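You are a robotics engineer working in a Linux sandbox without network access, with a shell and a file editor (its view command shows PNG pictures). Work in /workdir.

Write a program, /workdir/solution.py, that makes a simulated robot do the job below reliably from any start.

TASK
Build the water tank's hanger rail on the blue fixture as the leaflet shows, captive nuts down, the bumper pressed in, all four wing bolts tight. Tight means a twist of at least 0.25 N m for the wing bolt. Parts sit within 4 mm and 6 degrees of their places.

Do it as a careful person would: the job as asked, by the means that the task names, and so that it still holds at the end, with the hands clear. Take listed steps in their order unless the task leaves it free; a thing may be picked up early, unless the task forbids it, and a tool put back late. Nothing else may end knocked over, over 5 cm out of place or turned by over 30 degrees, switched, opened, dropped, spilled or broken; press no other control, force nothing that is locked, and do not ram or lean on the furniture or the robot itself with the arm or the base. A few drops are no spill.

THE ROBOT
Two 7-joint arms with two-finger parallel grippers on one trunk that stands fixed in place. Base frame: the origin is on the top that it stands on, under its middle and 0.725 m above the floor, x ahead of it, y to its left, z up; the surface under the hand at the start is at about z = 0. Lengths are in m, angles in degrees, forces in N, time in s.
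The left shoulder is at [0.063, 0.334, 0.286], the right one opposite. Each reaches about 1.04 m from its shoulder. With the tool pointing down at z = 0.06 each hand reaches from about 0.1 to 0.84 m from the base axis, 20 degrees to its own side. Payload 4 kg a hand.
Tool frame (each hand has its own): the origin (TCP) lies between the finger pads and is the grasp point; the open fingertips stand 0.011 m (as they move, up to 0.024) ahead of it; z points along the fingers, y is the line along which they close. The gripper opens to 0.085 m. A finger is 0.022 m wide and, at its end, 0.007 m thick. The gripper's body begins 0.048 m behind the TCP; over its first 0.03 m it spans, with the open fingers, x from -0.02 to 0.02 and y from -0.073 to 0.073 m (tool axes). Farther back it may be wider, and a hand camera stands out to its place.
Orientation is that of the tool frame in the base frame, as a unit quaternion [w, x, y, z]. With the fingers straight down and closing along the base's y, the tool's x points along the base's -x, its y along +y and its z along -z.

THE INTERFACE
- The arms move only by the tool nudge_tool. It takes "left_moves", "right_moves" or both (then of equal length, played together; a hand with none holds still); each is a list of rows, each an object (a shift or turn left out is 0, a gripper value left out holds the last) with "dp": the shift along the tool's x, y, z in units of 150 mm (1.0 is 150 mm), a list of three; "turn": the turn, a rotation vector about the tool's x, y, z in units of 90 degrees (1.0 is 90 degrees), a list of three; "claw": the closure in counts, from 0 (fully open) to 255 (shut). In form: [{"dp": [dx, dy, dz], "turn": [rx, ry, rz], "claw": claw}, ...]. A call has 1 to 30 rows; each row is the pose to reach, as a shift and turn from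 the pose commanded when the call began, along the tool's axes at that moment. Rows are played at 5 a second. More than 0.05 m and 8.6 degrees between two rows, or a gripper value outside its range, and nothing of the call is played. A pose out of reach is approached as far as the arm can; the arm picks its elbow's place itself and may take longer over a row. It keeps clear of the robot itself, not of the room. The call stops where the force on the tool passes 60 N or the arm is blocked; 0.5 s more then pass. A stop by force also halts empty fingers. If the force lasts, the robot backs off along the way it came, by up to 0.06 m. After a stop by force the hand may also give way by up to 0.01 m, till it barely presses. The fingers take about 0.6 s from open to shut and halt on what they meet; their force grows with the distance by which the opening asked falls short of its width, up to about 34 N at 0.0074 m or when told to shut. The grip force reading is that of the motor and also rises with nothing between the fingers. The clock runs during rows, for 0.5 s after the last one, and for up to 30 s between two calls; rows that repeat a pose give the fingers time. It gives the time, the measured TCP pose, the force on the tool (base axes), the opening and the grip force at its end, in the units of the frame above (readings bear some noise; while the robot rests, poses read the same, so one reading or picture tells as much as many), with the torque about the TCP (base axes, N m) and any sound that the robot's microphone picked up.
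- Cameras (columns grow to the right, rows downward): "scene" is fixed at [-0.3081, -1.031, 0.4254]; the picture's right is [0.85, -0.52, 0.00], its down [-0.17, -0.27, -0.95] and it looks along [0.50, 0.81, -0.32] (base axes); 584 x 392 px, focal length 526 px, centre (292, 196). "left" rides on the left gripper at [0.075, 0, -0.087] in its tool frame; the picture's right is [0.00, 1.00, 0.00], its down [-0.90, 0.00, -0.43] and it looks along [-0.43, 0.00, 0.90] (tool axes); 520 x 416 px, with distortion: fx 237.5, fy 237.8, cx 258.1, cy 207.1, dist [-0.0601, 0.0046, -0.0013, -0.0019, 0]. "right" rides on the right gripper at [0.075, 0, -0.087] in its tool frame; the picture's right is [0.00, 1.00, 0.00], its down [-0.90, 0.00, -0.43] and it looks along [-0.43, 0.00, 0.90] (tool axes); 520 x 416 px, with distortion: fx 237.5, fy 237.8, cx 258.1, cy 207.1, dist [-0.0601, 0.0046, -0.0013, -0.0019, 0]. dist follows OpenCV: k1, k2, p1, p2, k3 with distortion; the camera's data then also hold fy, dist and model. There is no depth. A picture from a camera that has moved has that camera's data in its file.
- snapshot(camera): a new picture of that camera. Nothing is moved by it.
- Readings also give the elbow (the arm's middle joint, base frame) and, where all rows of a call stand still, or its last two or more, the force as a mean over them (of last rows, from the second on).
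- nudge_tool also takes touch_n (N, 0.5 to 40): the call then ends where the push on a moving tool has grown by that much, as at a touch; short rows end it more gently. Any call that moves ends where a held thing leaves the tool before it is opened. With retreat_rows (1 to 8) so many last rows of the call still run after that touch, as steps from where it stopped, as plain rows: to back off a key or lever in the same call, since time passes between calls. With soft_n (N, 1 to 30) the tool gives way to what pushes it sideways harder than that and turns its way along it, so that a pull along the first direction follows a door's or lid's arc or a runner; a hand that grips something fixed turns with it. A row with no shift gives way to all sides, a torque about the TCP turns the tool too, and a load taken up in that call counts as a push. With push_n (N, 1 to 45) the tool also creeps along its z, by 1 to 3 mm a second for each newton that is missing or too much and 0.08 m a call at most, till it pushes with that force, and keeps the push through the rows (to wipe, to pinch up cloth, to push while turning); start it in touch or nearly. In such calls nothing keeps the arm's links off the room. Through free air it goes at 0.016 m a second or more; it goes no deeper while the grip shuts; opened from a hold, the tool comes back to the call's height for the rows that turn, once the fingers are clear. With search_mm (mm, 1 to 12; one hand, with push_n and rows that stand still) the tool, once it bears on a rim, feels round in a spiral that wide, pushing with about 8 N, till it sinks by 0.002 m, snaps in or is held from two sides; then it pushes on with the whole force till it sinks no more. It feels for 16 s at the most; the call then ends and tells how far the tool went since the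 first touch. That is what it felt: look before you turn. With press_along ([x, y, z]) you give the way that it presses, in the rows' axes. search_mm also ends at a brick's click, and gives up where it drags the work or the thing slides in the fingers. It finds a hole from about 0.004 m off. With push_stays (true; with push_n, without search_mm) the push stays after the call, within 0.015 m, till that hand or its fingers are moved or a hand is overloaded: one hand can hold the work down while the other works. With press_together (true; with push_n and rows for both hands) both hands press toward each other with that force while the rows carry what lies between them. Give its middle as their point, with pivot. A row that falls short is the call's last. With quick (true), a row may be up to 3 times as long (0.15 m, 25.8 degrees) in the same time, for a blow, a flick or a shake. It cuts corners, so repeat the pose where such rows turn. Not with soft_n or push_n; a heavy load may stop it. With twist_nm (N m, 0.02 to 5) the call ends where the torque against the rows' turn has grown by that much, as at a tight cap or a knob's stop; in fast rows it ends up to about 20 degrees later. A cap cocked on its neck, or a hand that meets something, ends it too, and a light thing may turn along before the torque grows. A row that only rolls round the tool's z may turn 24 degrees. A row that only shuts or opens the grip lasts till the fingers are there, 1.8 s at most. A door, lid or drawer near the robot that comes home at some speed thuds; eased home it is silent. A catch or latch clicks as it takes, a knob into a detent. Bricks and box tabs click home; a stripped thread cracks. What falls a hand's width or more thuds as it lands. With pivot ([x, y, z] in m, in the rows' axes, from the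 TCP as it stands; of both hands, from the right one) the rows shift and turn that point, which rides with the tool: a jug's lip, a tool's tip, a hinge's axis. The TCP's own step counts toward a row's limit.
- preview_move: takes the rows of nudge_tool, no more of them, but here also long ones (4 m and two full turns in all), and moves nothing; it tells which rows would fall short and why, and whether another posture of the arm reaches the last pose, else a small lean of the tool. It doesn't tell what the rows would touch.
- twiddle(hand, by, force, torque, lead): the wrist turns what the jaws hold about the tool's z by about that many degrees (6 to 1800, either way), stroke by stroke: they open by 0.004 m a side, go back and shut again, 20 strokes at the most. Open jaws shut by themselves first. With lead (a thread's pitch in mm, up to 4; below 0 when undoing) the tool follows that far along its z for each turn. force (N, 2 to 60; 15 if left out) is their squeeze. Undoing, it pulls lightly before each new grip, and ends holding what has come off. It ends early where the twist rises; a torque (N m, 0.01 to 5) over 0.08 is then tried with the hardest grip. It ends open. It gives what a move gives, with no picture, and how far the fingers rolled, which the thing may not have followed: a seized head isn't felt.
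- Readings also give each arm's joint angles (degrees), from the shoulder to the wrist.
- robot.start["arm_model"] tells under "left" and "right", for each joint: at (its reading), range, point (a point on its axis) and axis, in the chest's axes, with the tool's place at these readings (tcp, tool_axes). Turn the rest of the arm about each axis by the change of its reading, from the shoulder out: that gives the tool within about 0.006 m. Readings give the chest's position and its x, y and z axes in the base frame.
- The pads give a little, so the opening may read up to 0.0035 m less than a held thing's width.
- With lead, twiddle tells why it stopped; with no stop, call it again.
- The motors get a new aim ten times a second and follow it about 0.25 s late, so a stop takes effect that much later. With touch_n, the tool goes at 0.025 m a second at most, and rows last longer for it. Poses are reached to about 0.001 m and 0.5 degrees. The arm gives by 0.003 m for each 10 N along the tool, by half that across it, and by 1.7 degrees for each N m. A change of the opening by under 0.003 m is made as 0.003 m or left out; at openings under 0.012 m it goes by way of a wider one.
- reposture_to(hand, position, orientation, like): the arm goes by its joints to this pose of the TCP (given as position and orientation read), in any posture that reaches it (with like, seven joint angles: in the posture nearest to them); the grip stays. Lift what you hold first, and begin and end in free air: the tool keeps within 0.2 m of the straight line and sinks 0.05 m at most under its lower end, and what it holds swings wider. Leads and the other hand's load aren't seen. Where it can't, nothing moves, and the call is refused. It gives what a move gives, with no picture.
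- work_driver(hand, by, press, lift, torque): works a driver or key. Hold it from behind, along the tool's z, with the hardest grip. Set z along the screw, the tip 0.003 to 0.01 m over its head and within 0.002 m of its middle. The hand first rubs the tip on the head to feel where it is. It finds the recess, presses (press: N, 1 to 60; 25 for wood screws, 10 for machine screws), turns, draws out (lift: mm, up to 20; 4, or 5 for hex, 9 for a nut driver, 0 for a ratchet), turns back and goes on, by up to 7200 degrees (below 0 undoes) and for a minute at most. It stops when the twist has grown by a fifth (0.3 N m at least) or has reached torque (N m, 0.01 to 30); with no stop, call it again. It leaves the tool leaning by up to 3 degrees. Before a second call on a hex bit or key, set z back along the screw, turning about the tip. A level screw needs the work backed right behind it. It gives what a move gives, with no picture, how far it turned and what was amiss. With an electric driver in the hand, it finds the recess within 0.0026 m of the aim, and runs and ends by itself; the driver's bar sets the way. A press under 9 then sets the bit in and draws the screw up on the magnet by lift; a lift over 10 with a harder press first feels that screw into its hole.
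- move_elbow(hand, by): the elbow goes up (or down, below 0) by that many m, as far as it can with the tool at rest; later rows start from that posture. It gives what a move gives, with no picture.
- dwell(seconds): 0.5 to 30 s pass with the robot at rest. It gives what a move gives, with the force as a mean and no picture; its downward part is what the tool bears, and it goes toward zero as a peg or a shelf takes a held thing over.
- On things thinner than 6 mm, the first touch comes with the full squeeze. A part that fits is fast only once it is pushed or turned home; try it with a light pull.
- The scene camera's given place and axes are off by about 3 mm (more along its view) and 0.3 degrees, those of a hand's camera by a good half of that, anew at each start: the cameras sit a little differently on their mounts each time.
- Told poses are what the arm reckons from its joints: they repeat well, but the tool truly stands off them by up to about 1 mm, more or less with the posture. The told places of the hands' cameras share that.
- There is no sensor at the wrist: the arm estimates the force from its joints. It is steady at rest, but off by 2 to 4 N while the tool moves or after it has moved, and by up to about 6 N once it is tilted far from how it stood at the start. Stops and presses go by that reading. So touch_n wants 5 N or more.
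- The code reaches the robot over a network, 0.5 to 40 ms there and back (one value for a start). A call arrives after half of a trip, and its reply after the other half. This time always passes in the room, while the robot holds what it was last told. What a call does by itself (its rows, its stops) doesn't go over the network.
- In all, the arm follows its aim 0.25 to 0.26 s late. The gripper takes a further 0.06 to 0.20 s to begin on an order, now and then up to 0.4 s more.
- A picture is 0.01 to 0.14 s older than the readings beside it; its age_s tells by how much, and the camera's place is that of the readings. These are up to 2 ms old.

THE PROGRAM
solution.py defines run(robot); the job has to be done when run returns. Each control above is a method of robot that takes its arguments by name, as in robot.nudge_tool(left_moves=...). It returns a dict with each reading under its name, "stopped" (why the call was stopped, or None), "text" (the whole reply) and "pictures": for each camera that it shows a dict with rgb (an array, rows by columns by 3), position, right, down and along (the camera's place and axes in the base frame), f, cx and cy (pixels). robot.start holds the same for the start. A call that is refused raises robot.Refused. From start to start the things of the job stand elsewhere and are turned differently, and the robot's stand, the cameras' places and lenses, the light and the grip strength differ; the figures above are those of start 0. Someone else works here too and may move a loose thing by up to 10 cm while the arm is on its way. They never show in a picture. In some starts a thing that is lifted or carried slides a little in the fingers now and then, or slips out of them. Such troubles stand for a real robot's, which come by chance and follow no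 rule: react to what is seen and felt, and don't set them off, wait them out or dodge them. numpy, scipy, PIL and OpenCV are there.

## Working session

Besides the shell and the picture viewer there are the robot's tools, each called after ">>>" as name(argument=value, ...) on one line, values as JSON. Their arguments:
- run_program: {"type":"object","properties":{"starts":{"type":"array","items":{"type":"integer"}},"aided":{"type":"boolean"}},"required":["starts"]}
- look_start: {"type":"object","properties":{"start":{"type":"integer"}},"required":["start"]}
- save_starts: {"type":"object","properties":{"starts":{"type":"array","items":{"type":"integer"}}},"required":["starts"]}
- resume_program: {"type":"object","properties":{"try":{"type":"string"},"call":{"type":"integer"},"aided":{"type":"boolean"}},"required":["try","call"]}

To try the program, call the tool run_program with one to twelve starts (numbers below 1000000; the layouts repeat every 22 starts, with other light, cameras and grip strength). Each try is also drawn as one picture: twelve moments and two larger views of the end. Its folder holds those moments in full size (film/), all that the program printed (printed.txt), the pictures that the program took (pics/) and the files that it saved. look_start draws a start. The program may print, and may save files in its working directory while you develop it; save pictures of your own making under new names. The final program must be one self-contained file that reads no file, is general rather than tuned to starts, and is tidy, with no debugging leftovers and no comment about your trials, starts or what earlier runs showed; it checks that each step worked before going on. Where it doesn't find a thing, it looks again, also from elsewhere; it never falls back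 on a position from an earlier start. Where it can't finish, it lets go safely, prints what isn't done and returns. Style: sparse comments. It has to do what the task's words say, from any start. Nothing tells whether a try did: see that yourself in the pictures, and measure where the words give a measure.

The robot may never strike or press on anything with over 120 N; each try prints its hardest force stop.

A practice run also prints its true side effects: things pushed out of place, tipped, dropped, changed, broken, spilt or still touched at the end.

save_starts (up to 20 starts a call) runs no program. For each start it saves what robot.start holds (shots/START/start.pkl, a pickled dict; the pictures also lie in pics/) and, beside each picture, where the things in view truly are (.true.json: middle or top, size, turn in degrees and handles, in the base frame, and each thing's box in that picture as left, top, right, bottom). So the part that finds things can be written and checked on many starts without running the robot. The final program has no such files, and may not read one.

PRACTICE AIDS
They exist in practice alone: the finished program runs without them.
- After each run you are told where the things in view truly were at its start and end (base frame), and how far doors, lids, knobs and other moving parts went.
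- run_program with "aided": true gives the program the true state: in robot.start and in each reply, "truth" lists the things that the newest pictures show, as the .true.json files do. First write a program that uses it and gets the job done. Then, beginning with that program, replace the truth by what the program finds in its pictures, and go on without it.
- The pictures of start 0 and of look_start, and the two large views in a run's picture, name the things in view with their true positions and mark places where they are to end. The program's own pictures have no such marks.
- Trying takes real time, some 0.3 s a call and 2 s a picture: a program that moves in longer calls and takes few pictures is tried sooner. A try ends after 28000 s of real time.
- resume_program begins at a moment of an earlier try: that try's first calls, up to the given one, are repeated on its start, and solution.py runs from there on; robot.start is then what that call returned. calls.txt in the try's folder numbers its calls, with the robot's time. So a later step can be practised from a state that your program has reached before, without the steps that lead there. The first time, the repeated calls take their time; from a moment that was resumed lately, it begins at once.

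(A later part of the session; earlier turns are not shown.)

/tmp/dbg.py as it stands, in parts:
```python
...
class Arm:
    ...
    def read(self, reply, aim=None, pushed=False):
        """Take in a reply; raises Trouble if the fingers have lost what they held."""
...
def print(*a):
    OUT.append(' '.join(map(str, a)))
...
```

```bash
cd /workdir; for d in runs/072* runs/073* runs/066* runs/071*; do echo $d $(stat -c '%w' $d | cut -c12-19) $(ls -tr $d/pics | head -1 | xargs -I{} stat -c '%y' $d/pics/{} | cut -c12-19) $(stat -c '%y' $d/out.txt 2>/dev/null| cut -c12-19); done; for s in 227 ; do echo "=== $s"; grep -E "^\*|^Try|^Stop|STOP" runs/072_start$s/out.txt | grep -v -E "light" | awk -F'[][ ]+' '{print}' | cut -c1-150 | sed -n '/wings/,$p' | head -60; done
```

```text
runs/072_start224 05:30:27 00:00:00 06:13:17
runs/072_start225 05:30:36 00:00:00 05:49:39
runs/072_start226 05:30:18 00:00:00 06:17:18
runs/072_start227 05:30:36 00:00:00 06:23:08
runs/072_start228 05:30:36 00:00:00 06:15:58
runs/072_start229 05:30:26 00:00:00 05:48:45
runs/072_start230 05:30:19 00:00:00 06:11:23
runs/072_start231 05:30:19 00:00:00 06:17:46
runs/072_start232 05:30:28 00:00:00 06:09:54
runs/072_start233 05:30:28 00:00:00 06:13:48
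runs/072_start234 05:30:36 00:00:00 06:07:36
runs/072_start235 05:30:18 00:00:00 06:13:18
runs/073_start221 06:24:09 00:00:00 07:55:41
runs/066_start219 01:56:51 00:00:00
runs/066_start220 01:56:51 00:00:00
runs/066_start221 01:56:59 00:00:00
runs/066_start222 01:56:52 00:00:00
runs/066_start223 01:56:51 00:00:00
runs/071_start219 03:36:07 00:00:00 04:22:36
runs/071_start221 03:36:06 00:00:00 04:44:02
runs/071_start223 03:36:07 00:00:00 04:13:04
=== 227
* [c437 p81] wings (208.5 349.1 76.1|-31.1 t0.3) 0.6488 6
* checkpoint 449
* [c462 p84] refit bush (208.7 168.7 60.2|45.2 t2.4) d(-1.1 -0.7 -0.8|-0.4 -2.3 0.0) met 0.21 n0 
* [c472 p87] refit bush (208.7 167.9 61.0|45.3 t4.8) d(-1.1 -1.5 -0.0|0.9 -4.7 -0.0) met 0.23 n0 
* [c472 p87] refit bush (209.5 79.6 60.3|75.2 t2.7) d(-0.7 0.3 -0.7|2.7 -0.2 0.0) met 0.25 n0 
* [c482 p90] refit bush (209.6 83.3 60.5|74.7 t10.6) d(-0.6 3.9 -0.5|-5.4 -9.1 -0.3) met 0.30 n0 
* [c482 p90] refit bush (208.8 260.0 60.2|90.2 t0.7) d(-0.7 0.6 -0.8|-0.3 -0.6 0.0) met 0.98 n0 
* checkpoint 482
* checkpoint 482
* checkpoint 482
* [c492 p93] refit bracket (209.0 124.3 60.0|86.0 t0.6) d(-1.0 -0.1 3.0|0.2 0.6 -4.2) met 0.34 n0 
* [c502 p96] refit bracket (209.6 124.4 59.8|86.1 t1.2) d(-0.4 0.1 2.8|1.0 0.5 -4.1) met 0.35 n0 
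* checkpoint 502
* checkpoint 502
* [c512 p99] refit pad (206.8 122.6 50.1|-93.3 t0.3) d(-3.2 -1.8 1.1|-0.2 0.2 -3.5) met 0.36 n0 
* [c522 p102] refit pad (209.5 125.3 50.7|-89.8 t1.7) d(-0.5 1.0 1.7|1.6 0.6 -0.0) met 0.29 n0 
* checkpoint 522
* checkpoint 522
* [c564 p114] suspect pad (-134.2 -185.3 19.2|90.5 t83.6) met 0.62 views 3 
* [c576 p117] found pad (-140.4 -202.0 34.4|86.0 t28.8) met 0.17 views 3 
* [c576 p117] suspect pad (-122.3 -145.1 43.3|110.3 t48.5) met 0.48 views 3 
* [c586 p120] found pad (-120.9 -120.3 25.6|89.4 t81.8) met 0.30 views 3 
* [c632 p132] suspect pad (291.4 -411.8 11.1|0.2 t40.9) met 0.59 views 3 
* [c642 p135] found pad (318.8 -432.4 30.8|163.5 t64.8) met 0.25 views 3 
* [c642 p135] suspect pad (232.4 -411.7 9.4|0.7 t27.6) met 0.56 views 3 
* [c652 p138] found pad (205.7 -414.2 24.8|0.5 t58.6) met 0.16 views 3 
* [c652 p138] suspect pad (173.6 -375.1 31.0|169.1 t58.4) met 0.54 views 3 
* [c660 p140] found pad (174.3 -393.2 30.0|0.7 t86.5) met 0.55 views 2 
* [c670 p143] suspect pad (237.3 -393.2 17.6|0.0 t84.0) met 0.48 views 3 
* [c680 p146] found pad (214.9 -396.1 15.3|0.1 t89.9) met 0.28 views 3 
* [c692 p149] suspect pad (-98.6 596.5 51.0|167.4 t72.5) met 0.47 views 3 
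* [c702 p152] found pad (-130.4 575.8 27.9|94.4 t85.2) met 0.18 views 3 
* [c702 p152] suspect pad (38.6 823.5 18.8|0.1 t88.2) met 0.44 views 3 
* [c705 p152] found pad (37.6 823.9 17.6|0.9 t87.8) met 0.44 views 0 
* [c705 p152] suspect pad (140.9 824.6 16.8|0.6 t87.1) met 0.43 views 3 
* [c709 p152] found pad (141.2 824.6 16.8|0.6 t87.1) met 0.42 views 0 
* [c720 p155] suspect pad (137.7 823.4 18.0|0.4 t88.2) met 0.47 views 3 
* [c723 p155] found pad (137.4 823.5 17.8|0.3 t88.2) met 0.47 views 0 
* [c723 p155] suspect pad (442.3 823.1 23.2|1.4 t86.2) met 0.47 views 3 
* [c727 p155] found pad (442.6 823.8 20.9|0.7 t86.3) met 0.43 views 0 
* [c727 p155] suspect pad (339.7 824.8 16.2|0.4 t87.3) met 0.43 views 3 
* [c731 p155] found pad (331.4 824.8 16.2|0.4 t87.5) met 0.47 views 0 
* checkpoint 731
* checkpoint 732
* [c742 p158] suspect pad (376.3 -473.7 34.8|99.2 t88.7) met 0.45 views 3 
* [c755 p161] found pad (352.1 -482.3 25.5|85.7 t37.6) met 0.29 views 3 
* [c755 p161] suspect pad (350.6 -406.9 15.7|0.1 t74.4) met 0.42 views 3 
* [c767 p164] found pad (327.7 -416.9 14.9|172.6 t61.1) met 0.20 views 3 
* [c777 p167] suspect pad (242.7 -411.3 13.3|0.8 t54.3) met 0.59 views 3 
* [c787 p170] found pad (216.5 -408.8 22.7|5.6 t59.2) met 0.12 views 3 
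* [c787 p170] suspect pad (290.0 -411.4 10.4|177.7 t28.4) met 0.60 views 3 
* [c797 p173] found pad (262.0 -417.7 14.9|173.5 t62.5) met 0.19 views 3 
* [c797 p173] suspect pad (172.2 -383.4 17.5|-0.4 t58.5) met 0.54 views 3 
* [c805 p175] found pad (187.1 -394.2 37.2|-0.5 t88.7) met 0.50 views 2 
* [c815 p178] suspect pad (234.7 -393.2 17.4|-0.0 t83.9) met 0.48 views 3 
* [c825 p181] found pad (210.2 -395.8 15.5|0.1 t89.8) met 0.30 views 3 
* [c825 p181] suspect pad (168.3 -393.1 19.2|0.0 t84.0) met 0.44 views 3 
* [c833 p183] found pad (175.9 -403.8 31.5|-0.1 t89.2) met 0.56 views 2 
* [c844 p186] suspect pad (-125.0 -192.8 38.6|108.8 t42.6) met 0.48 views 3 
* [c856 p189] found pad (-118.1 -195.7 43.1|85.6 t81.3) met 0.26 views 3 
```

```bash
cd /workdir; grep -E "^\*|^Try|^Stop" runs/072_start231/out.txt | grep -v -E "light|checkpoint|^Try" | cut -c1-150 | sed -n '/c648 /,$p' | head -120
```

```text
* [c648 p124] SLIPPED pad (349.6 -181.8 54.9|89.8 t158.2)
* [c649 p124] TROUBLE a pad slipped from the fingers
* [c661 p127] suspect pad (348.7 -187.1 8.0|91.3 t180.0) met 0.99 views 3 
* [c671 p130] found pad (348.6 -187.2 8.0|91.3 t180.0) met 0.99 views 3 
* [c672 p130] plan pad right lean -12 grip 40 from (348.6 -187.2 8.0|91.3 t180.0) to (393.9 163.8 197.4|30.0 t78.0) cost 0.5
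* [c672 p130] relay pad left lean 30 grip 40 from (348.6 -187.2 8.0|91.3 t180.0) to (209.8 -275.2 49.0|-90.0 t0.0) cost 3.8
* [c676 p131] refit pad (348.4 -187.4 8.0|91.3 t180.0) d(-0.2 -0.2 -0.0|-0.0 0.0 -0.0) met 0.99 n0 
* [c691 p132] refit pad (395.3 166.6 197.5|32.9 t76.8) d(2.1 2.8 -0.2|1.2 -0.8 -0.6) met 0.72 n0 
* [c704 p132] TROUBLE the fingers missed a pad
* [c715 p135] suspect pad (348.5 -181.2 8.0|90.6 t180.0) met 0.99 views 3 
* [c725 p138] found pad (348.5 -181.3 8.0|90.6 t180.0) met 0.99 views 3 
* [c726 p138] plan pad right lean -22 grip 40 from (348.5 -181.3 8.0|90.6 t180.0) to (370.0 185.4 202.6|90.0 t68.0) cost 0.6
* [c726 p138] relay pad left lean 37 grip 40 from (348.5 -181.3 8.0|90.6 t180.0) to (209.8 -275.2 49.0|-90.0 t0.0) cost 4.5
* [c730 p139] refit pad (348.2 -181.7 8.0|90.6 t179.9) d(-0.3 -0.4 -0.0|-0.0 -0.1 0.0) met 0.98 n0 
* [c743 p140] refit pad (370.6 184.6 199.9|90.4 t67.2) d(-0.1 -0.7 -2.6|0.8 0.3 -0.3) met 0.89 n0 
* [c756 p141] refit pad (210.1 -274.8 93.7|-89.9 t0.2) d(-0.0 0.0 -0.1|0.3 0.0 0.0) met 0.95 n0 
* [c756 p141] refit pad (210.1 -274.8 93.4|-89.9 t0.0) d(-0.0 -0.0 -0.5|0.1 0.0 -0.0) met 0.97 n0 
* [c758 p141] short 0.0021
* [c761 p142] refit pad (209.4 -274.6 48.7|-89.7 t0.2) d(-0.5 0.6 -0.3|-0.0 0.2 0.2) met 0.99 n0 
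* [c775 p145] refit pad (210.6 -275.4 49.3|-89.8 t0.3) d(0.7 -0.2 0.3|-0.1 0.3 0.2) met 0.97 n0 
* [c775 p145] refit pad (209.5 -94.6 49.1|90.0 t1.5) d(-0.2 0.5 0.1|-0.1 1.5 -0.1) met 0.94 n0 
* [c775 p145] plan bracket right lean -22 grip 4 from (340.9 -441.2 0.0|88.1 t0.0) to (209.8 -275.2 57.0|90.0 t0.0) cost 2.1
* [c779 p146] refit bracket (341.6 -441.4 0.0|88.2 t0.0) d(0.6 -0.1 0.0|0.0 0.0 0.1) met 0.96 n0 
* [c787 p147] refit bracket (209.9 -275.7 102.7|90.1 t0.3) d(0.4 -0.9 0.4|0.0 -0.1 0.0) met 0.99 n0 
* [c787 p147] refit bracket (209.9 -275.7 102.7|90.1 t0.3) d(0.4 -0.9 0.4|0.0 -0.1 0.0) met 0.99 n0 
* [c787 p147] refit pad (211.2 -275.1 49.0|-89.8 t0.0) d(1.4 0.0 0.0|0.0 0.0 0.2) met 0.98 n0 
* [c789 p147] short 0.0019
* [c792 p148] refit bracket (211.5 -274.8 57.4|90.0 t0.3) d(1.7 0.3 0.4|0.1 -0.3 -0.0) met 0.99 n0 
* [c792 p148] plan bracket right lean 0 grip 4 from (411.5 -502.2 0.0|86.1 t0.0) to (209.7 -95.2 57.0|90.0 t0.0) cost 0.8
* [c796 p149] refit bracket (410.9 -502.1 0.0|86.1 t0.0) d(-0.6 0.1 0.0|0.0 0.0 0.0) met 0.93 n0 
* [c804 p150] refit bracket (209.5 -96.4 102.3|90.3 t0.2) d(0.4 -0.6 0.4|0.0 -0.1 0.0) met 0.99 n0 
* [c804 p150] refit bracket (209.5 -96.4 102.4|90.3 t0.1) d(0.4 -0.6 0.5|0.0 -0.1 0.0) met 0.99 n0 
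* [c804 p150] refit pad (209.6 -94.9 49.0|90.1 t0.0) d(-0.1 0.3 0.0|0.0 0.0 0.1) met 0.96 n0 
* [c806 p150] short 0.0021
* [c809 p151] refit bracket (210.1 -95.3 58.2|90.3 t1.1) d(0.4 -0.1 1.2|-0.1 -1.1 0.2) met 0.95 n0 
* [c809 p151] square right 0 0.0250
* [c813 p152] refit bracket (210.1 -95.4 57.0|90.2 t0.0) d(0.4 -0.2 0.0|0.0 0.0 0.2) met 0.92 n0 
* [c818 p152] square left 0 0.0250
* [c826 p153] refit bracket (210.2 -274.6 57.0|90.1 t0.0) d(0.4 0.6 0.0|0.0 0.0 0.0) met 0.87 n0 
* [c845 p156] refit bracket (209.8 -95.3 56.4|89.6 t1.0) d(0.1 -0.1 -0.6|1.0 -0.0 -0.4) met 0.42 n0 
* [c855 p159] refit bracket (212.4 -94.5 56.7|87.6 t1.2) d(2.7 0.7 -0.3|1.1 -0.3 -2.4) met 0.39 n0 
* [c855 p159] refit bracket (210.2 -275.1 57.8|90.0 t0.6) d(0.4 0.1 0.8|0.1 0.6 -0.1) met 0.94 n0 
* [c865 p162] refit pad (209.9 -95.4 49.5|88.2 t1.1) d(0.2 -0.2 0.5|-1.1 -0.0 -1.9) met 0.43 n0 
* [c875 p165] refit pad (210.3 -95.4 48.0|89.0 t0.3) d(0.6 -0.2 -1.0|0.2 0.2 -1.0) met 0.38 n0 
* [c958 p188] suspect pad (291.8 408.3 16.0|-0.4 t48.4) met 0.57 views 2 
* [c969 p190] found pad (268.3 421.4 29.8|-0.4 t87.7) met 0.59 views 2 
* [c969 p190] suspect pad (251.8 404.7 19.8|8.1 t48.1) met 0.50 views 2 
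* [c975 p191] found pad (237.0 421.9 19.7|0.0 t87.1) met 0.43 views 1 
* [c984 p193] suspect pad (352.5 396.8 53.8|23.1 t63.5) met 0.69 views 2 
* [c998 p196] found pad (325.1 421.5 24.2|0.3 t85.9) met 0.46 views 3 
* [c998 p196] suspect pad (362.3 418.0 17.2|0.3 t55.4) met 0.64 views 2 
* [c1001 p196] found pad (361.8 418.1 17.0|-1.4 t55.5) met 0.63 views 0 
* [c1001 p196] suspect pad (320.1 396.4 54.6|24.0 t63.3) met 0.61 views 2 
* [c1015 p199] found pad (293.2 421.4 23.0|0.3 t86.1) met 0.53 views 3 
* [c1016 p199] EXC Traceback (most recent call last):
Stopped: too many tries with a pad
```

```bash
cd /workdir; grep -E "^\*|^Stop" runs/073_start221/out.txt | grep -v -E "light|checkpoint|^Try|wiggle|twist" | cut -c1-150 | head -70; grep wiggle runs/073_start221/out.txt | awk '{printf "%s %s|", $2, $NF}'; sed -n '/c306 /,/c326 /p' runs/072_start229/out.txt | cut -c1-190
```

```text
* [c1069 p-1] proud 0.0075
* [c1088 p0] proud 0.0061
* [c1098 p2] wings (208.9 261.7 72.5|69.9 t0.4) 0.6986 12
* [c1147 p2] proud 0.0058
* [c1166 p3] proud 0.0060
* [c1176 p5] wings (208.6 171.0 75.2|162.3 t0.6) 0.6689 6
* [c1226 p5] proud 0.0060
* [c1245 p6] proud 0.0062
* [c1255 p8] wings (208.5 351.2 67.8|103.1 t0.5) 0.6512 12
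* [c1305 p8] proud 0.0056
* [c1324 p9] proud 0.0057
* [c1334 p11] wings (210.7 80.7 75.8|20.0 t0.3) 0.6123 6
* [c1386 p11] proud 0.0057
* [c1405 p12] proud 0.0058
* [c1415 p14] wings (212.6 262.5 72.1|103.7 t0.6) 0.6748 12
* [c1444 p14] proud 0.0060
* [c1463 p15] proud 0.0059
* [c1473 p17] wings (210.1 171.0 75.2|-169.6 t0.6) 0.7485 6
* [c1502 p17] proud 0.0059
* [c1521 p18] proud 0.0057
* [c1531 p20] wings (209.2 350.3 70.2|126.9 t0.2) 0.6964 6
* [c1560 p20] proud 0.0058
* [c1579 p21] proud 0.0060
* [c1589 p23] wings (211.3 81.2 75.4|-178.0 t0.7) 0.7026 6
* [c1618 p23] proud 0.0059
* [c1637 p24] proud 0.0059
* [c1647 p26] wings (212.5 261.9 72.4|102.8 t0.3) 0.7188 12
* [c1687 p28] wings (210.4 170.5 74.8|-167.7 t0.6) 0.6901 6
* [c1728 p30] wings (209.5 349.3 69.0|127.3 t0.2) 0.7495 6
* [c1768 p32] wings (211.0 80.6 76.1|-177.1 t0.3) 0.6114 6
* [c1769 p32] TROUBLE a wing bolt has been raised
* [c1775 p32] proud 0.0059
* [c1794 p33] proud 0.0058
* [c1804 p35] wings (210.8 260.2 71.5|37.0 t0.2) 0.6362 6
* [c1820 p37] wings (209.3 170.6 73.0|152.3 t0.8) 0.7190 6
* [c1821 p37] TROUBLE a wing bolt has been raised
* [c1827 p37] proud 0.0059
* [c1846 p38] proud 0.0058
* [c1856 p40] wings (211.1 260.3 71.4|34.9 t0.3) 0.6421 6
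* [c1872 p42] wings (209.4 170.8 73.9|151.9 t0.8) 0.7299 6
* [c1873 p42] TROUBLE a wing bolt has been raised
* [c1879 p42] proud 0.0058
* [c1898 p43] proud 0.0058
* [c1908 p45] wings (210.4 260.4 70.5|43.3 t0.5) 0.6058 6
* [c1925 p47] wings (209.3 171.1 74.1|154.1 t0.6) 0.5943 6
* [c1926 p47] TROUBLE a wing bolt has been raised
* [c1932 p47] proud 0.0058
* [c1951 p48] proud 0.0058
* [c1961 p50] wings (209.7 259.1 68.7|42.4 t0.2) 0.6338 6
* [c1978 p52] wings (209.4 170.6 73.5|152.4 t0.9) 0.6553 6
* [c1979 p52] TROUBLE a wing bolt has been raised
* [c1985 p52] proud 0.0058
* [c2004 p53] proud 0.0058
* [c2014 p55] wings (210.1 260.4 70.0|112.5 t0.2) 0.6448 6
* [c2045 p57] wings (209.5 170.9 74.2|151.3 t0.7) 0.6898 6
* [c2046 p57] TROUBLE a wing bolt has been raised
* [c2052 p57] proud 0.0058
* [c2071 p58] proud 0.0058
Stopped: too many tries with a wing bolt
[c1124 0.0001|[c1126 0.0003|[c1128 0.0001|[c1130 0.0001|[c1132 -0.0003|[c1134 -0.0003|[c1136 -0.0006|[c1138 -0.0003|[c1140 0.0001|[c1203 0.0000|[c1205 0.0001|[c1207 0.0002|[c1209 0.0001|[c1211 0.0001|[c1213 -0.0001|[c1215 -0.0001|[c1217 -0.0002|[c1219 0.0001|[c1282 0.0002|[c1284 -0.0004|[c1286 -0.0004|[c1288 -0.0004|[c1290 -0.0004|[c1292 0.0000|[c1294 0.0001|[c1296 -0.0001|[c1298 -0.0001|[c1363 0.0001|[c1365 0.0002|[c1367 0.0003|[c1369 0.0003|[c1371 -0.0002|[c1373 -0.0002|[c1375 -0.0005|[c1377 -0.0003|[c1379 0.0003|[c1421 0.0001|[c1423 0.0006|[c1425 0.0002|[c1427 -0.0001|[c1429 -0.0003|[c1431 0.0001|[c1433 0.0001|[c1435 0.0000|[c1437 -0.0001|[c1479 0.0001|[c1481 0.0001|[c1483 0.0002|[c1485 0.0000|[c1487 -0.0001|[c1489 -0.0001|[c1491 -0.0001|[c1493 0.0000|[c1495 0.0001|[c1537 0.0000|[c1539 -0.0001|[c1541 -0.0004|[c1543 -0.0005|[c1545 -0.0001|[c1547 0.0002|[c1549 0.0000|[c1551 0.0001|[c1553 0.0001|[c1595 0.0002|[c1597 -0.0009|[c1599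 -0.0003|[c1601 -0.0005|[c1603 0.0002|[c1605 0.0000|[c1607 0.0002|[c1609 0.0002|[c1611 0.0004|  c306 t686 nudge r  p[212.0, 124.7, 141.1] f[-0.0, -1.0, -1.0] m[0.32, 0.42, 0.02] w14.1 g0  
* [c307 p59] refit bracket (209.5 124.6 55.6|90.2 t1.5) d(-0.9 0.3 -1.4|-0.1 -1.5 0.1) met 0.95 n0 
* checkpoint 307
* [c307 p59] square right 0 0.0250
  c308 t688 nudge r  p[212.0, 124.7, 140.8] f[-0.0, -1.0, -1.0] m[0.31, 0.42, 0.02] w56.2 g0  
  c309 t693 repos r  p[210.1, 328.7, 163.1] f[1.0, -2.0, -0.0] m[0.39, 0.42, -0.04] w56.2 g0  
  c310 t694 nudge r  p[210.1, 329.3, 118.1] f[2.0, -2.0, -1.0] m[0.44, 0.5, 0.04] w56.2 g0  
* [c311 p60] refit bracket (211.4 304.3 57.0|90.0 t0.0) d(1.4 0.0 0.0|0.0 0.0 -0.1) met 0.88 n0 
  c312 t695 nudge r  p[210.5, 328.8, 94.6] f[1.0, -2.0, -1.0] m[0.32, 0.43, 0.09] w56.2 g0  
  c313 t697 nudge r {'touch_n': 10} p[210.4, 329.3, 73.0] f[1.0, -1.0, 1.0] m[0.26, 0.48, 0.12] w56.2 g0  
  c314 t698 nudge r  p[210.4, 329.3, 73.5] f[1.0, -2.0, 1.0] m[0.11, 0.49, 0.14] w39.9 g31  
  c315 t700 nudge r  p[211.0, 330.8, 78.7] f[-0.0, -1.0, 0.0] m[0.17, 0.24, 0.2] w56.2 g0  
  c316 t701 nudge r  p[210.4, 329.3, 118.5] f[2.0, -2.0, -1.0] m[0.35, 0.57, 0.21] w56.2 g0  
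* checkpoint 316
* [c316 p60] square right 0 0.0250
  c317 t702 nudge r  p[210.4, 329.2, 118.1] f[2.0, -2.0, -1.0] m[0.35, 0.57, 0.2] w56.2 g0  
  c318 t703 nudge r  p[210.6, 329.1, 138.0] f[0.0, -3.0, 0.0] m[0.43, 0.28, 0.03] w56.2 g0  
  c319 t706 repos r  p[210.1, 149.4, 163.6] f[1.0, -1.0, -1.0] m[0.15, 0.46, 0.05] w56.2 g0  
  c320 t707 nudge r  p[210.2, 149.4, 118.3] f[2.0, -2.0, -0.0] m[0.19, 0.62, 0.28] w56.2 g0  
* [c321 p61] refit bracket (210.0 124.1 57.0|91.6 t0.0) d(-0.4 -0.2 0.0|0.0 0.0 1.5) met 0.61 n0 
  c322 t708 nudge r  p[210.1, 149.2, 95.8] f[0.0, -2.0, -0.0] m[0.38, 0.31, 0.16] w56.2 g0  
  c323 t710 nudge r {'touch_n': 10} p[209.8, 149.0, 73.2] f[0.0, -2.0, 0.0] m[0.38, 0.29, 0.09] w56.2 g0  
  c324 t712 nudge r  p[209.7, 149.1, 73.4] f[0.0, -2.0, 2.0] m[0.15, 0.29, 0.12] w50.2 g32  
  c325 t713 nudge r  p[209.8, 149.1, 73.3] f[0.0, -2.0, 0.0] m[0.37, 0.27, 0.1] w55.5 g0  
  c326 t714 nudge r  p[209.7, 149.3, 118.4] f[1.0, -2.0, -0.0] m[0.33, 0.51, 0.2] w55.5 g0  
```

```bash
cd /workdir; cat dev/js.py; python3 - <<'E'
import glob,re,numpy as np
n=0
for f in sorted(glob.glob('runs/*/out.txt')):
    L=open(f).read().split('\n')
    for i,l in enumerate(L):
        if '] square ' in l:
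            rows=[]
            for m in L[i+1:i+30]:
                if 'checkpoint' in m or '] square ' in m: break
                g=re.search(r' c(\d+) .* p\[(.*?)\] f\[(.*?)\] m.* w([\d.]+) g(-?\d+)',m)
                if g: rows.append((int(g[1]),np.array(eval(g[2])),np.array(eval(g[3])),float(g[4]),int(g[5])))
            k=[j for j,r in enumerate(rows) if r[4]>15 and 30<r[3]<45]
            if k and k[0]+1<len(rows):
                j=k[0]; n+=1
                a,b=np.linalg.norm(rows[j][1]-rows[j-1][1]),np.linalg.norm(rows[j+1][1]-rows[j][1])
                if max(a,b)>1.3: print(f,rows[j][0],round(a,1),round(b,1),rows[j][2],rows[j][3])
print(n,'pinches')
E
sed -n '/c809 /,/c834 /p' runs/072_start231/out.txt | cut -c1-170; sed -n '/c436 /,/c450 /p' runs/072_start227/out.txt | cut -c1-170
```

```text
import pickle,sys,glob,re,numpy as np
rows=[]
for d in sorted(sum([glob.glob('/workdir/runs/%s*'%p) for p in sys.argv[1:]],[])):
    try: T=dict(pickle.load(open(d+'/truths.pkl','rb')))
    except Exception: continue
    out=open(d+'/out.txt').read().split('\n'); tp=None; prev=None
    for o in out:
        m=re.match(r'  c(\d+) t(\d+) (\w+) (\w) (.*?) p(\[.*?\]) f(\[.*?\]) m(\[.*?\]) w([\d.]+) g(\S+)',o)
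        if not m: continue
        c=int(m[1]); p=np.array(eval(m[6]))
        if 'twist_nm' in m[5] and c in T and c-1 in T:
            a,b=T[c-1],T[c]
            bolts=[x for x in a if 'bolt' in x['name'] and np.linalg.norm(np.array(x['centre'][:2])*1000-p[:2])<15]
            if bolts:
                bo=bolts[0]; dm=0; who=''
                for x in a:
                    if np.abs(x['centre'][0]-.21)<.01 and .03<x['centre'][2]<.09 and x is not bo:
                        cs=[y for y in b if y['name']==x['name']]
                        if not cs: continue
                        y=min(cs,key=lambda y:np.linalg.norm(np.array(y['centre'])-x['centre'])); dd=np.linalg.norm(np.array(y['centre'])-x['centre'])*1000
                        if dm<dd<30: dm=dd; who=x['name'].split()[-1]
                off=np.array(bo['centre'])*1000-prev[0]
                rows.append((d.split('/')[-1],c,m[4],int(m[2])-prev[1],bo['centre'][2]*1000,bo['yaw'],off,np.linalg.norm(p-prev[0]),dm,who,'STOP' in o,prev[2]))
        prev=(p,int(m[2]),float(m[9]))
print(len(rows),'strokes')
J=[r for r in rows if r[8]>2.3 or r[7]>2.8]
for r in J: print(r[0],'c%d'%r[1],r[2],'dt%d z%.0f yaw%.0f'%r[3:6],np.round(r[6],1),'hand%.1f part%.1f'%r[7:9],r[9],'STOP'*r[10],r[11])
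import collections
for name,f in (('z',lambda r:round(r[4])),('off',lambda r:round(np.linalg.norm(r[6][:2])*2)/2),('dz',lambda r:round(r[6][2])),('arm',lambda r:r[2]),('dt',lambda r:r[3]),('w',lambda r:round(r[11]))):
    A=collections.Counter(map(f,rows)); B=collections.Counter(map(f,J)); print(name,' '.join('%s:%d/%d'%(k,B[k],A[k]) for k in sorted(A)))
runs/072_start229/out.txt 314 0.5 5.4 [ 1. -2.  1.] 39.9
runs/072_start231/out.txt 829 0.5 1.3 [ 1. -1.  0.] 39.4
83 pinches
* [c809 p151] refit bracket (210.1 -95.3 58.2|90.3 t1.1) d(0.4 -0.1 1.2|-0.1 -1.1 0.2) met 0.95 n0 
* checkpoint 809
* [c809 p151] square right 0 0.0250
  c810 t2057 nudge r  p[209.5, -94.5, 141.1] f[1.0, 4.0, -2.0] m[-0.53, 0.14, -0.01] w56.1 g0  
  c811 t2062 repos r  p[209.5, -70.2, 163.3] f[1.0, 1.0, -3.0] m[0.02, 0.24, 0.04] w56.1 g0  
  c812 t2063 nudge r  p[209.9, -70.5, 118.6] f[-1.0, 2.0, -1.0] m[-0.2, -0.05, 0.1] w56.1 g0  
* [c813 p152] refit bracket (210.1 -95.4 57.0|90.2 t0.0) d(0.4 -0.2 0.0|0.0 0.0 0.2) met 0.92 n0 
  c814 t2064 nudge r  p[209.5, -70.4, 95.3] f[1.0, 4.0, -1.0] m[-0.34, 0.17, -0.05] w56.1 g0  
  c815 t2066 nudge r {'touch_n': 10} p[209.4, -70.2, 73.2] f[2.0, 2.0, -1.0] m[-0.12, 0.44, -0.04] w56.1 g0  
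  c816 t2068 nudge r  p[209.4, -70.2, 73.2] f[2.0, 1.0, -0.0] m[-0.2, 0.34, -0.03] w40.1 g36  
  c817 t2069 nudge r  p[209.5, -70.2, 73.2] f[2.0, 1.0, -1.0] m[-0.06, 0.46, -0.03] w56.4 g0  
  c818 t2070 nudge r  p[209.8, -70.1, 119.1] f[1.0, 3.0, -4.0] m[-0.27, 0.15, 0.03] w56.4 g0  
* checkpoint 818
* [c818 p152] square left 0 0.0250
  c819 t2071 nudge r  p[209.4, -70.7, 137.3] f[0.0, 1.0, -1.0] m[-0.06, 0.09, 0.08] w56.4 g0  
  c820 t2075 repos r  p[370.6, -358.4, 216.5] f[-0.0, 3.0, -1.0] m[-0.22, 0.04, 0.03] w56.4 g0  
  c821 t2079 repos r  p[162.2, -611.7, 306.1] f[1.0, 2.0, -2.0] m[-0.1, 0.39, -0.01] w56.4 g0  
  c822 t2080 nudge l  p[355.3, 278.0, 306.1] f[1.0, 0.0, 2.0] m[-0.11, 0.27, 0.07] w56.1 g0  
  c823 t2083 repos l  p[420.7, -9.3, 275.3] f[1.0, 2.0, 0.0] m[-0.37, 0.28, 0.13] w56.1 g0  
  c824 t2086 repos l  p[209.6, -300.1, 163.6] f[-1.0, -1.0, 0.0] m[-0.08, -0.18, 0.18] w56.1 g0  
  c825 t2087 nudge l  p[210.1, -299.7, 118.0] f[-1.0, 2.0, 4.0] m[-0.29, -0.02, 0.11] w56.1 g0  
* [c826 p153] refit bracket (210.2 -274.6 57.0|90.1 t0.0) d(0.4 0.6 0.0|0.0 0.0 0.0) met 0.87 n0 
  c827 t2088 nudge l  p[210.2, -299.1, 95.6] f[-1.0, 1.0, 1.0] m[-0.23, -0.08, 0.18] w56.1 g0  
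  c828 t2090 nudge l {'touch_n': 10} p[210.2, -300.2, 73.0] f[-0.0, 2.0, 0.0] m[-0.4, 0.06, 0.18] w56.1 g0  
  c829 t2092 nudge l  p[209.8, -300.3, 72.8] f[1.0, -1.0, 0.0] m[-0.48, 0.19, 0.18] w39.4 g35  
  c830 t2093 nudge l  p[210.3, -300.0, 74.0] f[-0.0, 1.0, 1.0] m[-0.16, 0.09, 0.14] w56.4 g0  
  c831 t2094 nudge l  p[210.1, -299.6, 118.0] f[1.0, 1.0, 2.0] m[-0.22, 0.35, 0.05] w56.4 g0  
* checkpoint 831
  c832 t2095 nudge l  p[210.0, -299.7, 137.6] f[-1.0, 1.0, 0.0] m[-0.27, -0.17, 0.15] w56.4 g0  
  c833 t2098 repos l  p[420.8, -9.6, 264.3] f[0.0, 1.0, 0.0] m[-0.29, 0.2, 0.08] w56.4 g0  
  c834 t2100 repos l  p[355.3, 277.8, 306.1] f[1.0, 0.0, 0.0] m[-0.13, 0.24, 0.16] w56.4 g0  
  c436 t942 nudge r  p[209.0, 349.3, 148.8] f[-2.0, -1.0, 3.0] m[-0.04, -0.16, 0.05] w20.1 g0  
* [c437 p81] wings (208.5 349.1 76.1|-31.1 t0.3) 0.6488 6
  c438 t944 nudge r  p[208.7, 349.0, 148.5] f[-0.0, -1.0, 1.0] m[0.08, -0.03, 0.07] w20.1 g0  
  c439 t945 nudge r  p[208.9, 349.0, 148.5] f[-0.0, -1.0, 1.0] m[0.08, -0.02, 0.08] w20.1 g0  
  c440 t947 nudge r {'touch_n': 10} p[209.0, 349.3, 119.7] f[1.0, -2.0, 2.0] m[0.17, 0.16, 0.0] w20.1 g0  
  c441 t948 nudge r  p[209.0, 349.3, 119.7] f[1.0, -2.0, 2.0] m[0.18, 0.18, -0.01] w14.1 g0  
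  c442 t950 nudge r  p[209.1, 349.2, 119.9] f[-2.0, -2.0, 1.0] m[0.14, -0.26, 0.07] w20.4 g0  
  c443 t951 nudge r  p[209.1, 349.3, 120.0] f[-2.0, -2.0, 1.0] m[0.14, -0.25, 0.08] w48.3 g0  
  c444 t955 nudge r  p[209.0, 349.4, 119.3] f[-0.0, -0.0, 1.0] m[0.06, -0.04, 0.07] w48.3 g0  
  c445 t956 nudge r  p[208.9, 349.5, 119.6] f[-1.0, -0.0, 1.0] m[0.07, -0.05, 0.07] w48.3 g0  
  c446 t957 nudge r  p[208.9, 349.5, 119.5] f[-0.0, -0.0, 1.0] m[0.06, -0.05, 0.07] w14.4 g0  
  c447 t960 nudge r  p[208.9, 349.6, 119.7] f[-2.0, -1.0, 0.0] m[-0.03, -0.2, 0.02] w20.7 g0  
  c448 t961 nudge r  p[208.9, 349.6, 119.6] f[-2.0, -1.0, 0.0] m[-0.03, -0.2, 0.03] w30.9 g0  
  c449 t962 nudge r  p[209.7, 349.4, 141.9] f[-3.0, -2.0, 2.0] m[0.2, -0.38, 0.06] w30.9 g0  
* checkpoint 449
  c450 t965 repos r  p[552.5, -119.5, 319.1] f[-1.0, 1.0, -0.0] m[-0.19, -0.12, -0.01] w30.9 g0  
```

```bash
cd /workdir; cat dev/search.py; grep -n "^def \|^class \|    def " dev/vision.py; cat dev/tv.py | head -70
```

```text
# ---------------------------------------------------------------- search for a part that may lie any way

def unexplained(view, kind, things):
    """For each pixel, how much it stands out in the colour of a kind where no known thing accounts for that."""
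    looks, covered = kind.colour(view.rgb) * view.clear, 0
    for thing in things:
        own = 1 if thing.kind.colour is kind.colour or thing.kind is LEAFLET else thing.kind.colour(view.rgb)
        looks = looks * (1 - view.shade(moved(np.eye(4), thing.boxes, 0.001)) * own)
        covered = np.maximum(covered, view.shade(moved(np.eye(4), thing.boxes[:1], -0.002)))
        if thing.kind is FIXTURE:
            looks = looks * (1 - 0.7 * view.shade(thing.boxes[1:2]))
    grey = np.clip(view.rgb.mean(2) * 160, 0, 255).astype(np.uint8)
    dark = ramp(grey / (cv2.medianBlur(grey, 71) + 1.0), 0.85, 0.65)
    stands_out = np.max([dark, covered, np.linalg.norm(view.field, axis=2)], 0)
    return cv2.erode(looks.astype(np.float32), np.ones((3, 3))) * stands_out


def suspects(kind, views, things, point, count):
    """The places near a point where the pictures agree that something unexplained lies."""
    xy = np.arange(-0.2, 0.2, 0.004)
    grid = np.stack(np.meshgrid(point[0] + xy, point[1] + xy, np.arange(0.008, 0.09, 0.008)), -1).reshape(-1, 3)
    total, seen = np.zeros(len(grid)), np.zeros(len(grid))
    for view in views:
        size = 0.5 * np.median(kind.half) * view.focal[0] / np.linalg.norm(view.camera[:3, 3] - point)
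        strange = cv2.GaussianBlur(unexplained(view, kind, things), (0, 0), size)
        uv = view.project(grid)[:, None]
        clear = view.pick(view.clear, uv)[:, 0]
        total += clear * np.log(0.03 + view.pick(strange, uv)[:, 0])
        seen += clear
    score = np.where(seen > 1.5, np.exp(total / np.maximum(seen, 1)), 0)
    score *= np.exp(-np.linalg.norm(grid[:, :2] - point[:2], axis=1) / 0.4)
    out = []
    while len(out) < count and score.max() > 0.04:
        out.append(grid[score.argmax()])
        score[np.linalg.norm((grid - out[-1]) * (1, 1, 0.6), axis=1) < 0.012 + 0.6 * kind.half.max()] = 0
    return out


@functools.lru_cache(None)
def attitudes(kind):
    """Turns that cover the ways in which a part can lie."""
    step = min(20, math.degrees(0.011 / kind.half.max()))
    steep = math.degrees(math.asin(min(1, 0.04 / kind.half.max())))
    lengthwise = kind.period and kind.half.argmax() == 0
    rolls = range(0, 360 if lengthwise else kind.period or 1, 30)
    return [turn('z', yaw) @ turn('y', pitch) @ turn('x', roll) @ turn('y', 0 if lengthwise else 90)
            for pitch in np.linspace(-steep, steep, 2 * round(steep / step) + 1)
            for yaw in np.linspace(0, 180 if lengthwise else 360, endpoint=False,
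                                   num=1 + int((180 if lengthwise else 360) * math.cos(math.radians(pitch)) / step))
            for roll in rolls]


def responses(view, play):
    """For eight directions, how near each pixel is to an edge that runs so, over what is usual around it."""
    out = []
    for angle in np.arange(8) * np.pi / 4:
        along = np.maximum(view.field @ np.array([np.cos(angle), np.sin(angle)], np.float32), 0) ** 1.5 * view.clear
        near = cv2.GaussianBlur(cv2.dilate(along, np.ones((2 * play + 1,) * 2)), (0, 0), play)
        out.append(np.pad(near - 0.6 * cv2.GaussianBlur(near, (0, 0), 12), 50))
    return out


def ways_to_lie(kind, views, middle, taken, count):
    """The poses near a place, in any attitude, whose outlines agree best with the pictures."""
    span = max(0.018, 0.4 * kind.half.max())
    offsets = np.array(list(itertools.product(*[np.linspace(-span, span, 15)] * 2, np.arange(-0.018, 0.02, 0.003))))
    for other in taken:
        offsets = offsets[np.linalg.norm(middle + offsets - other, axis=1) > 0.014]
    if not len(offsets):
        return []
    sights = []
    for view in views:
        shift = np.round(view.project(middle + offsets) - view.project(middle)).astype(int)
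        n = min(40, np.abs(shift).max())
        maps = responses(view, 2 if kind.period else 1)
        sights.append((view.among([]), inv(view.camera), maps, n, np.clip(shift, -n, n) + n))
    found = []
    for R in attitudes(kind):
        T = pose(middle - R @ kind.middle, R)
        score = np.where(kind.lowest(T) + offsets[:, 2] > -0.005, 0.0, -9.0)
        for view, back, maps, n, at in sights:
            _, uv, out = view.outline(kind, back @ T)
            keep = slice(None, None, len(uv) // 50 + 1)
            ways = np.round(np.arctan2(out[keep, 1], out[keep, 0]) * 8 / np.pi).astype(int) % 8
            total = np.zeros((2 * n + 1,) * 2, np.float32)
            for (u, v), k in zip(np.round(uv[keep]).astype(int) + 50, ways):
                total += maps[k][v - n:v + n + 1, u - n:u + n + 1]
            score += total[at[:, 1], at[:, 0]] / (len(ways) + 8)
        found.append((score.max(), shifted(T, offsets[score.argmax()])))
    return [T for _, T in sorted(found, key=lambda f: -f[0])[:count]]


def borne(kind, T, things):
    """Whether the table or a known thing lies right under a part."""
    if kind.lowest(T) < 0.004:
        return kind.lowest(T) > -0.005
    points = apply(T, kind.edges[:, 0])
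    boxes = stack([b for thing in things for b in thing.boxes])
    above, below = (ball_gaps(points + dz * UP, np.zeros(len(points)), *boxes).min(1) < 0 for dz in (0.003, -0.004))
    return (below & ~above).sum() > 1


def evidence(kind, T, views):
    """How well the pictures bear out a part at T, by its edges and by its colour; two of them have to."""
    shares, weights = [], []
    for view in views:
        C = inv(view.camera) @ T
        places, uv, out, trust = view.match(kind, C, 1.5)
        if len(trust) > 7:
            miss = ((view.pixels(apply(C, places)) - uv) * out).sum(1) - 0.2
            colour = kind.colour(view.pick(view.rgb, (uv - 1.5 * out)[:, None])).mean()
            shares.append((np.minimum(1, 2 * trust) * (np.abs(miss) < 1)).mean() * ramp(colour, 0.2, 0.7))
            bare = view.among([])
            bare.clear = np.ones_like(view.clear)
            weights.append(min(1, 1.6 * len(trust) / (len(bare.outline(kind, C)[0]) + 15)))
    return float(np.dot(shares, weights) / max(sum(weights), 1.6))


def allowance(kind, T, things):
    """A factor for outlines that are faint, or that the fixture's lettering or an upright rail meet as well."""
    if kind is BUMPER and T[2, 2] < 0 or kind is BUSH and T[2, 2] < -0.96 and kind.lowest(T) < 0.004:
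        return 1.17
    fixture = next(thing for thing in things if thing.kind is FIXTURE)
    if kind is BOLT and (np.abs(apply(inv(fixture.T) @ T, kind.middle)) < (0.11, 0.05, 0.028)).all():
        return 0.78
    return 0.9 if kind is RAIL and T[2, 2] < 0 else 1


def fit_free(kind, T, views, reaches=(6, 4, 3, 2, 1.5, 1.5)):
    """Fit all six ways in which a part may be off."""
    sway = min(12, math.degrees(0.005 / kind.half.max()))
    return fit(kind, T, views, (4, 4, 4, 12, sway, sway * bool(kind.period)), reaches, T @ pose(kind.middle))[0]


def right_way_up(T, views):
    """A pad's faces differ only in where its small holes let the light through."""
    def light(T):
        holes = apply(T, np.array([(x, y, 4) for x, y, _ in STRIP_HOLES[2:]]) / 1000)
        return sum(view.pick(view.rgb.mean(2), view.project(holes)[:, None]).sum() for view in views)

    upper, lower = sorted([T, T @ pose((0, 0, 0.008)) @ FLIP], key=tilt_of)
    note('light', light(upper), light(lower))
    return lower if light(lower) > 1.2 * light(upper) else upper


def locate(kind, views, things, middle, guesses=()):
    """The pose near a place that the pictures bear out best, other than that of a known part, and how well."""
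    views = [view.among([b for t in things for b in t.boxes if gap(t.T, pose(middle))[0] < 0.25]) for view in views]
    known = [apply(t.T, kind.middle) for t in things if t.kind is kind]

    def merit(T):
        return evidence(kind, T, views) * allowance(kind, T, things)

    poses = [fit_free(kind, T, views) for T in [*guesses, *ways_to_lie(kind, views, middle, known, 30)]]
    fits = [(T, merit(T)) for T in poses if borne(kind, T, things)
            and all(np.linalg.norm(apply(T, kind.middle) - p) > 0.012 for p in known)]
    T, met = max(fits, key=lambda f: f[1], default=(pose(middle), 0))
    if abs(T[2, 2]) > 0.96:
        level = flat(*apply(T, kind.middle), yaw_of(T)) @ (np.eye(4) if T[2, 2] > 0 else FLIP) @ pose(-kind.middle)
        raised = kind.lowest(level) > 0.004
        level = level if raised else shifted(level, -kind.lowest(level) * UP)
        level = fit(kind, level, views, (2, 2, 2 * raised, 0, 0, 3 * bool(kind.period)))[0]
        if merit(level) > met - 0.04:
            T, met = level, max(met, merit(level))
    return right_way_up(T, views) if kind is PAD else T, met
9:class View:
12:    def __init__(self, picture, arm):
31:    def camera(self):
34:    def pixels(self, points):
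45:    def project(self, points):
48:    def shade(self, boxes):
58:    def among(self, boxes):
65:    def pick(image, uv, way=cv2.INTER_LINEAR):
72:    def outline(self, kind, C):
90:    def match(self, kind, C, reach):
104:    def plan(self, z, low, high, size):
112:def fit_edges(kind, views, relate, count, reaches):
124:        def misses(x):
140:def fit(kind, T, views, spread, reaches=(4, 3, 2, 1.5, 1.5), about=None):
149:    def relate(x):
157:def hunt(kind, T, views, spans, about=None):
180:def stencils(kind, size, yaw):
198:def edge_field(rgb):
206:def spot(kind, view, z, low, high, count):
234:def calibrate(views, T):
238:    def unpack(x):
241:    def relate(x):
"""offline harness for the vision code"""
import pickle, json, sys, time
src="".join(open(f"/workdir/dev/{n}.py").read() for n in ("kin","solids","shapes","vision","search","plan"))
exec(src)
class FakeArm:
    def __init__(s,name): s.name=name; s.white=None; s.mount=np.eye(4); s.load=[]
def load(run):
    L=pickle.load(open(f'/workdir/runs/{run}/log.pkl','rb'))
    arms={h:FakeArm(h) for h in HANDS}; out=[]
    for l in L:
        if isinstance(l,tuple):
            p=l[2]; cam=l[1]
            if cam=='scene': out.append(None); continue
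            a=arms[cam]
            if len(l)>4: a.tool,_,a.width=l[4][cam]
            else:
                u,_,vt=np.linalg.svd(np.array([p[k] for k in ('right','down','along')],float).T)
                a.tool=pose(p['position'],u@vt)@inv(CAMERA); a.width=0.085
        else:
            a=arms[l['cam']]; a.tool=l['tool']; a.width=l['width']; p=l['picture']
        out.append(View(p,a))
    return out
def truth(s):
    th={}
    for c in ['scene','right','left']:
        for t in json.load(open(f'/workdir/shots/{s}/pics/000_{c}.true.json'))['things']: th[(t['name'],tuple(t['centre']))]=t
    return list(th.values())
def draw(view,items,fx=2,crop=None,gain=170,label='',mask=True):
    a=np.clip(view.rgb[:,:,::-1]*gain,0,255)
    if mask: a=a+(1-view.clear[...,None])*np.array([40,0,0])
    a=np.ascontiguousarray(cv2.resize(np.clip(a,0,255).astype(np.uint8),None,fx=fx,fy=fx,interpolation=cv2.INTER_CUBIC))
    for kind,T in items:
        _,uv,out=view.outline(kind,inv(view.camera)@T)
        for u in (uv+0.5)*fx-0.5: cv2.circle(a,(int(round(u[0]*16)),int(round(u[1]*16))),12,(0,255,0),-1,cv2.LINE_AA,4)
    if crop is not None:
        c,w,h=crop
        a=cv2.getRectSubPix(a,(int(w*fx),int(h*fx)),(float(c[0]*fx),float(c[1]*fx)))
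    cv2.putText(a,label,(5,15),0,0.5,(0,255,255),1)
    return a
def tile(ims,cols,out='/tmp/a.png'):
    ims=list(ims)
    while len(ims)%cols: ims.append(ims[0]*0)
    cv2.imwrite(out,np.vstack([np.hstack(ims[i:i+cols]) for i in range(0,len(ims),cols)]))
def fmt(T): return '(%.1f %.1f %.1f | %.1f t%.1f)'%(*(T[:3,3]*1000),wrap(yaw_of(T)+90,180)-90,tilt_of(T))
def calibrated(run):
    V=load(run)
    c=[(spot(FIXTURE,v,0,(0.18,-0.22),(0.24,0.25),1),v) for v in V[:2]]
    (sc,T),v=max(((a[0],v) for a,v in c if a),key=lambda a:a[0][0])
    T,met,n=fit(FIXTURE,T,[v],(5,5,0,0,0,5))
    calibrate(V[6:10],T); W,_=calibrate(V[10:14],T)
    return V,W
def nearest(th,name,T):
    c=[t for t in th if name in t['name']]
    if not c: return '?'
    t=min(c,key=lambda t:np.hypot(*(np.array(t['centre'][:2])-T[:2,3])))
    d=(T[:2,3]-t['centre'][:2])*1000
    return '[%.1f %.1f %.1f]'%(*d,wrap(yaw_of(T)-t['yaw'],180)) if np.hypot(*d)<15 else '[-]'
KINDS = {k.name:k for k in [FIXTURE, RACK, BOARD, BLOCK, LEAFLET, PLATE, RAIL, BUMPER, PAD, BRACKET, BUSH, BOLT]}
KINDS['anchor plate']=PLATE
def note(*a): print(*a)
def job(run):
    L=pickle.load(open(f'/workdir/runs/{run}/log.pkl','rb')); last={l['cam']:l for l in L}; out=[]
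    arms={h:FakeArm(h) for h in HANDS}
    for l in L:
        a=arms[l['cam']]; a.tool=l['tool']; a.width=l['width']; a.white=last[l['cam']]['white']; a.mount=last[l['cam']]['mount']; a.load=l['load']
        v=View(l['picture'],a); v.fits=[(KINDS[n],T) for n,T in l['fits']]; v.log=l; out.append(v)
    return out
```

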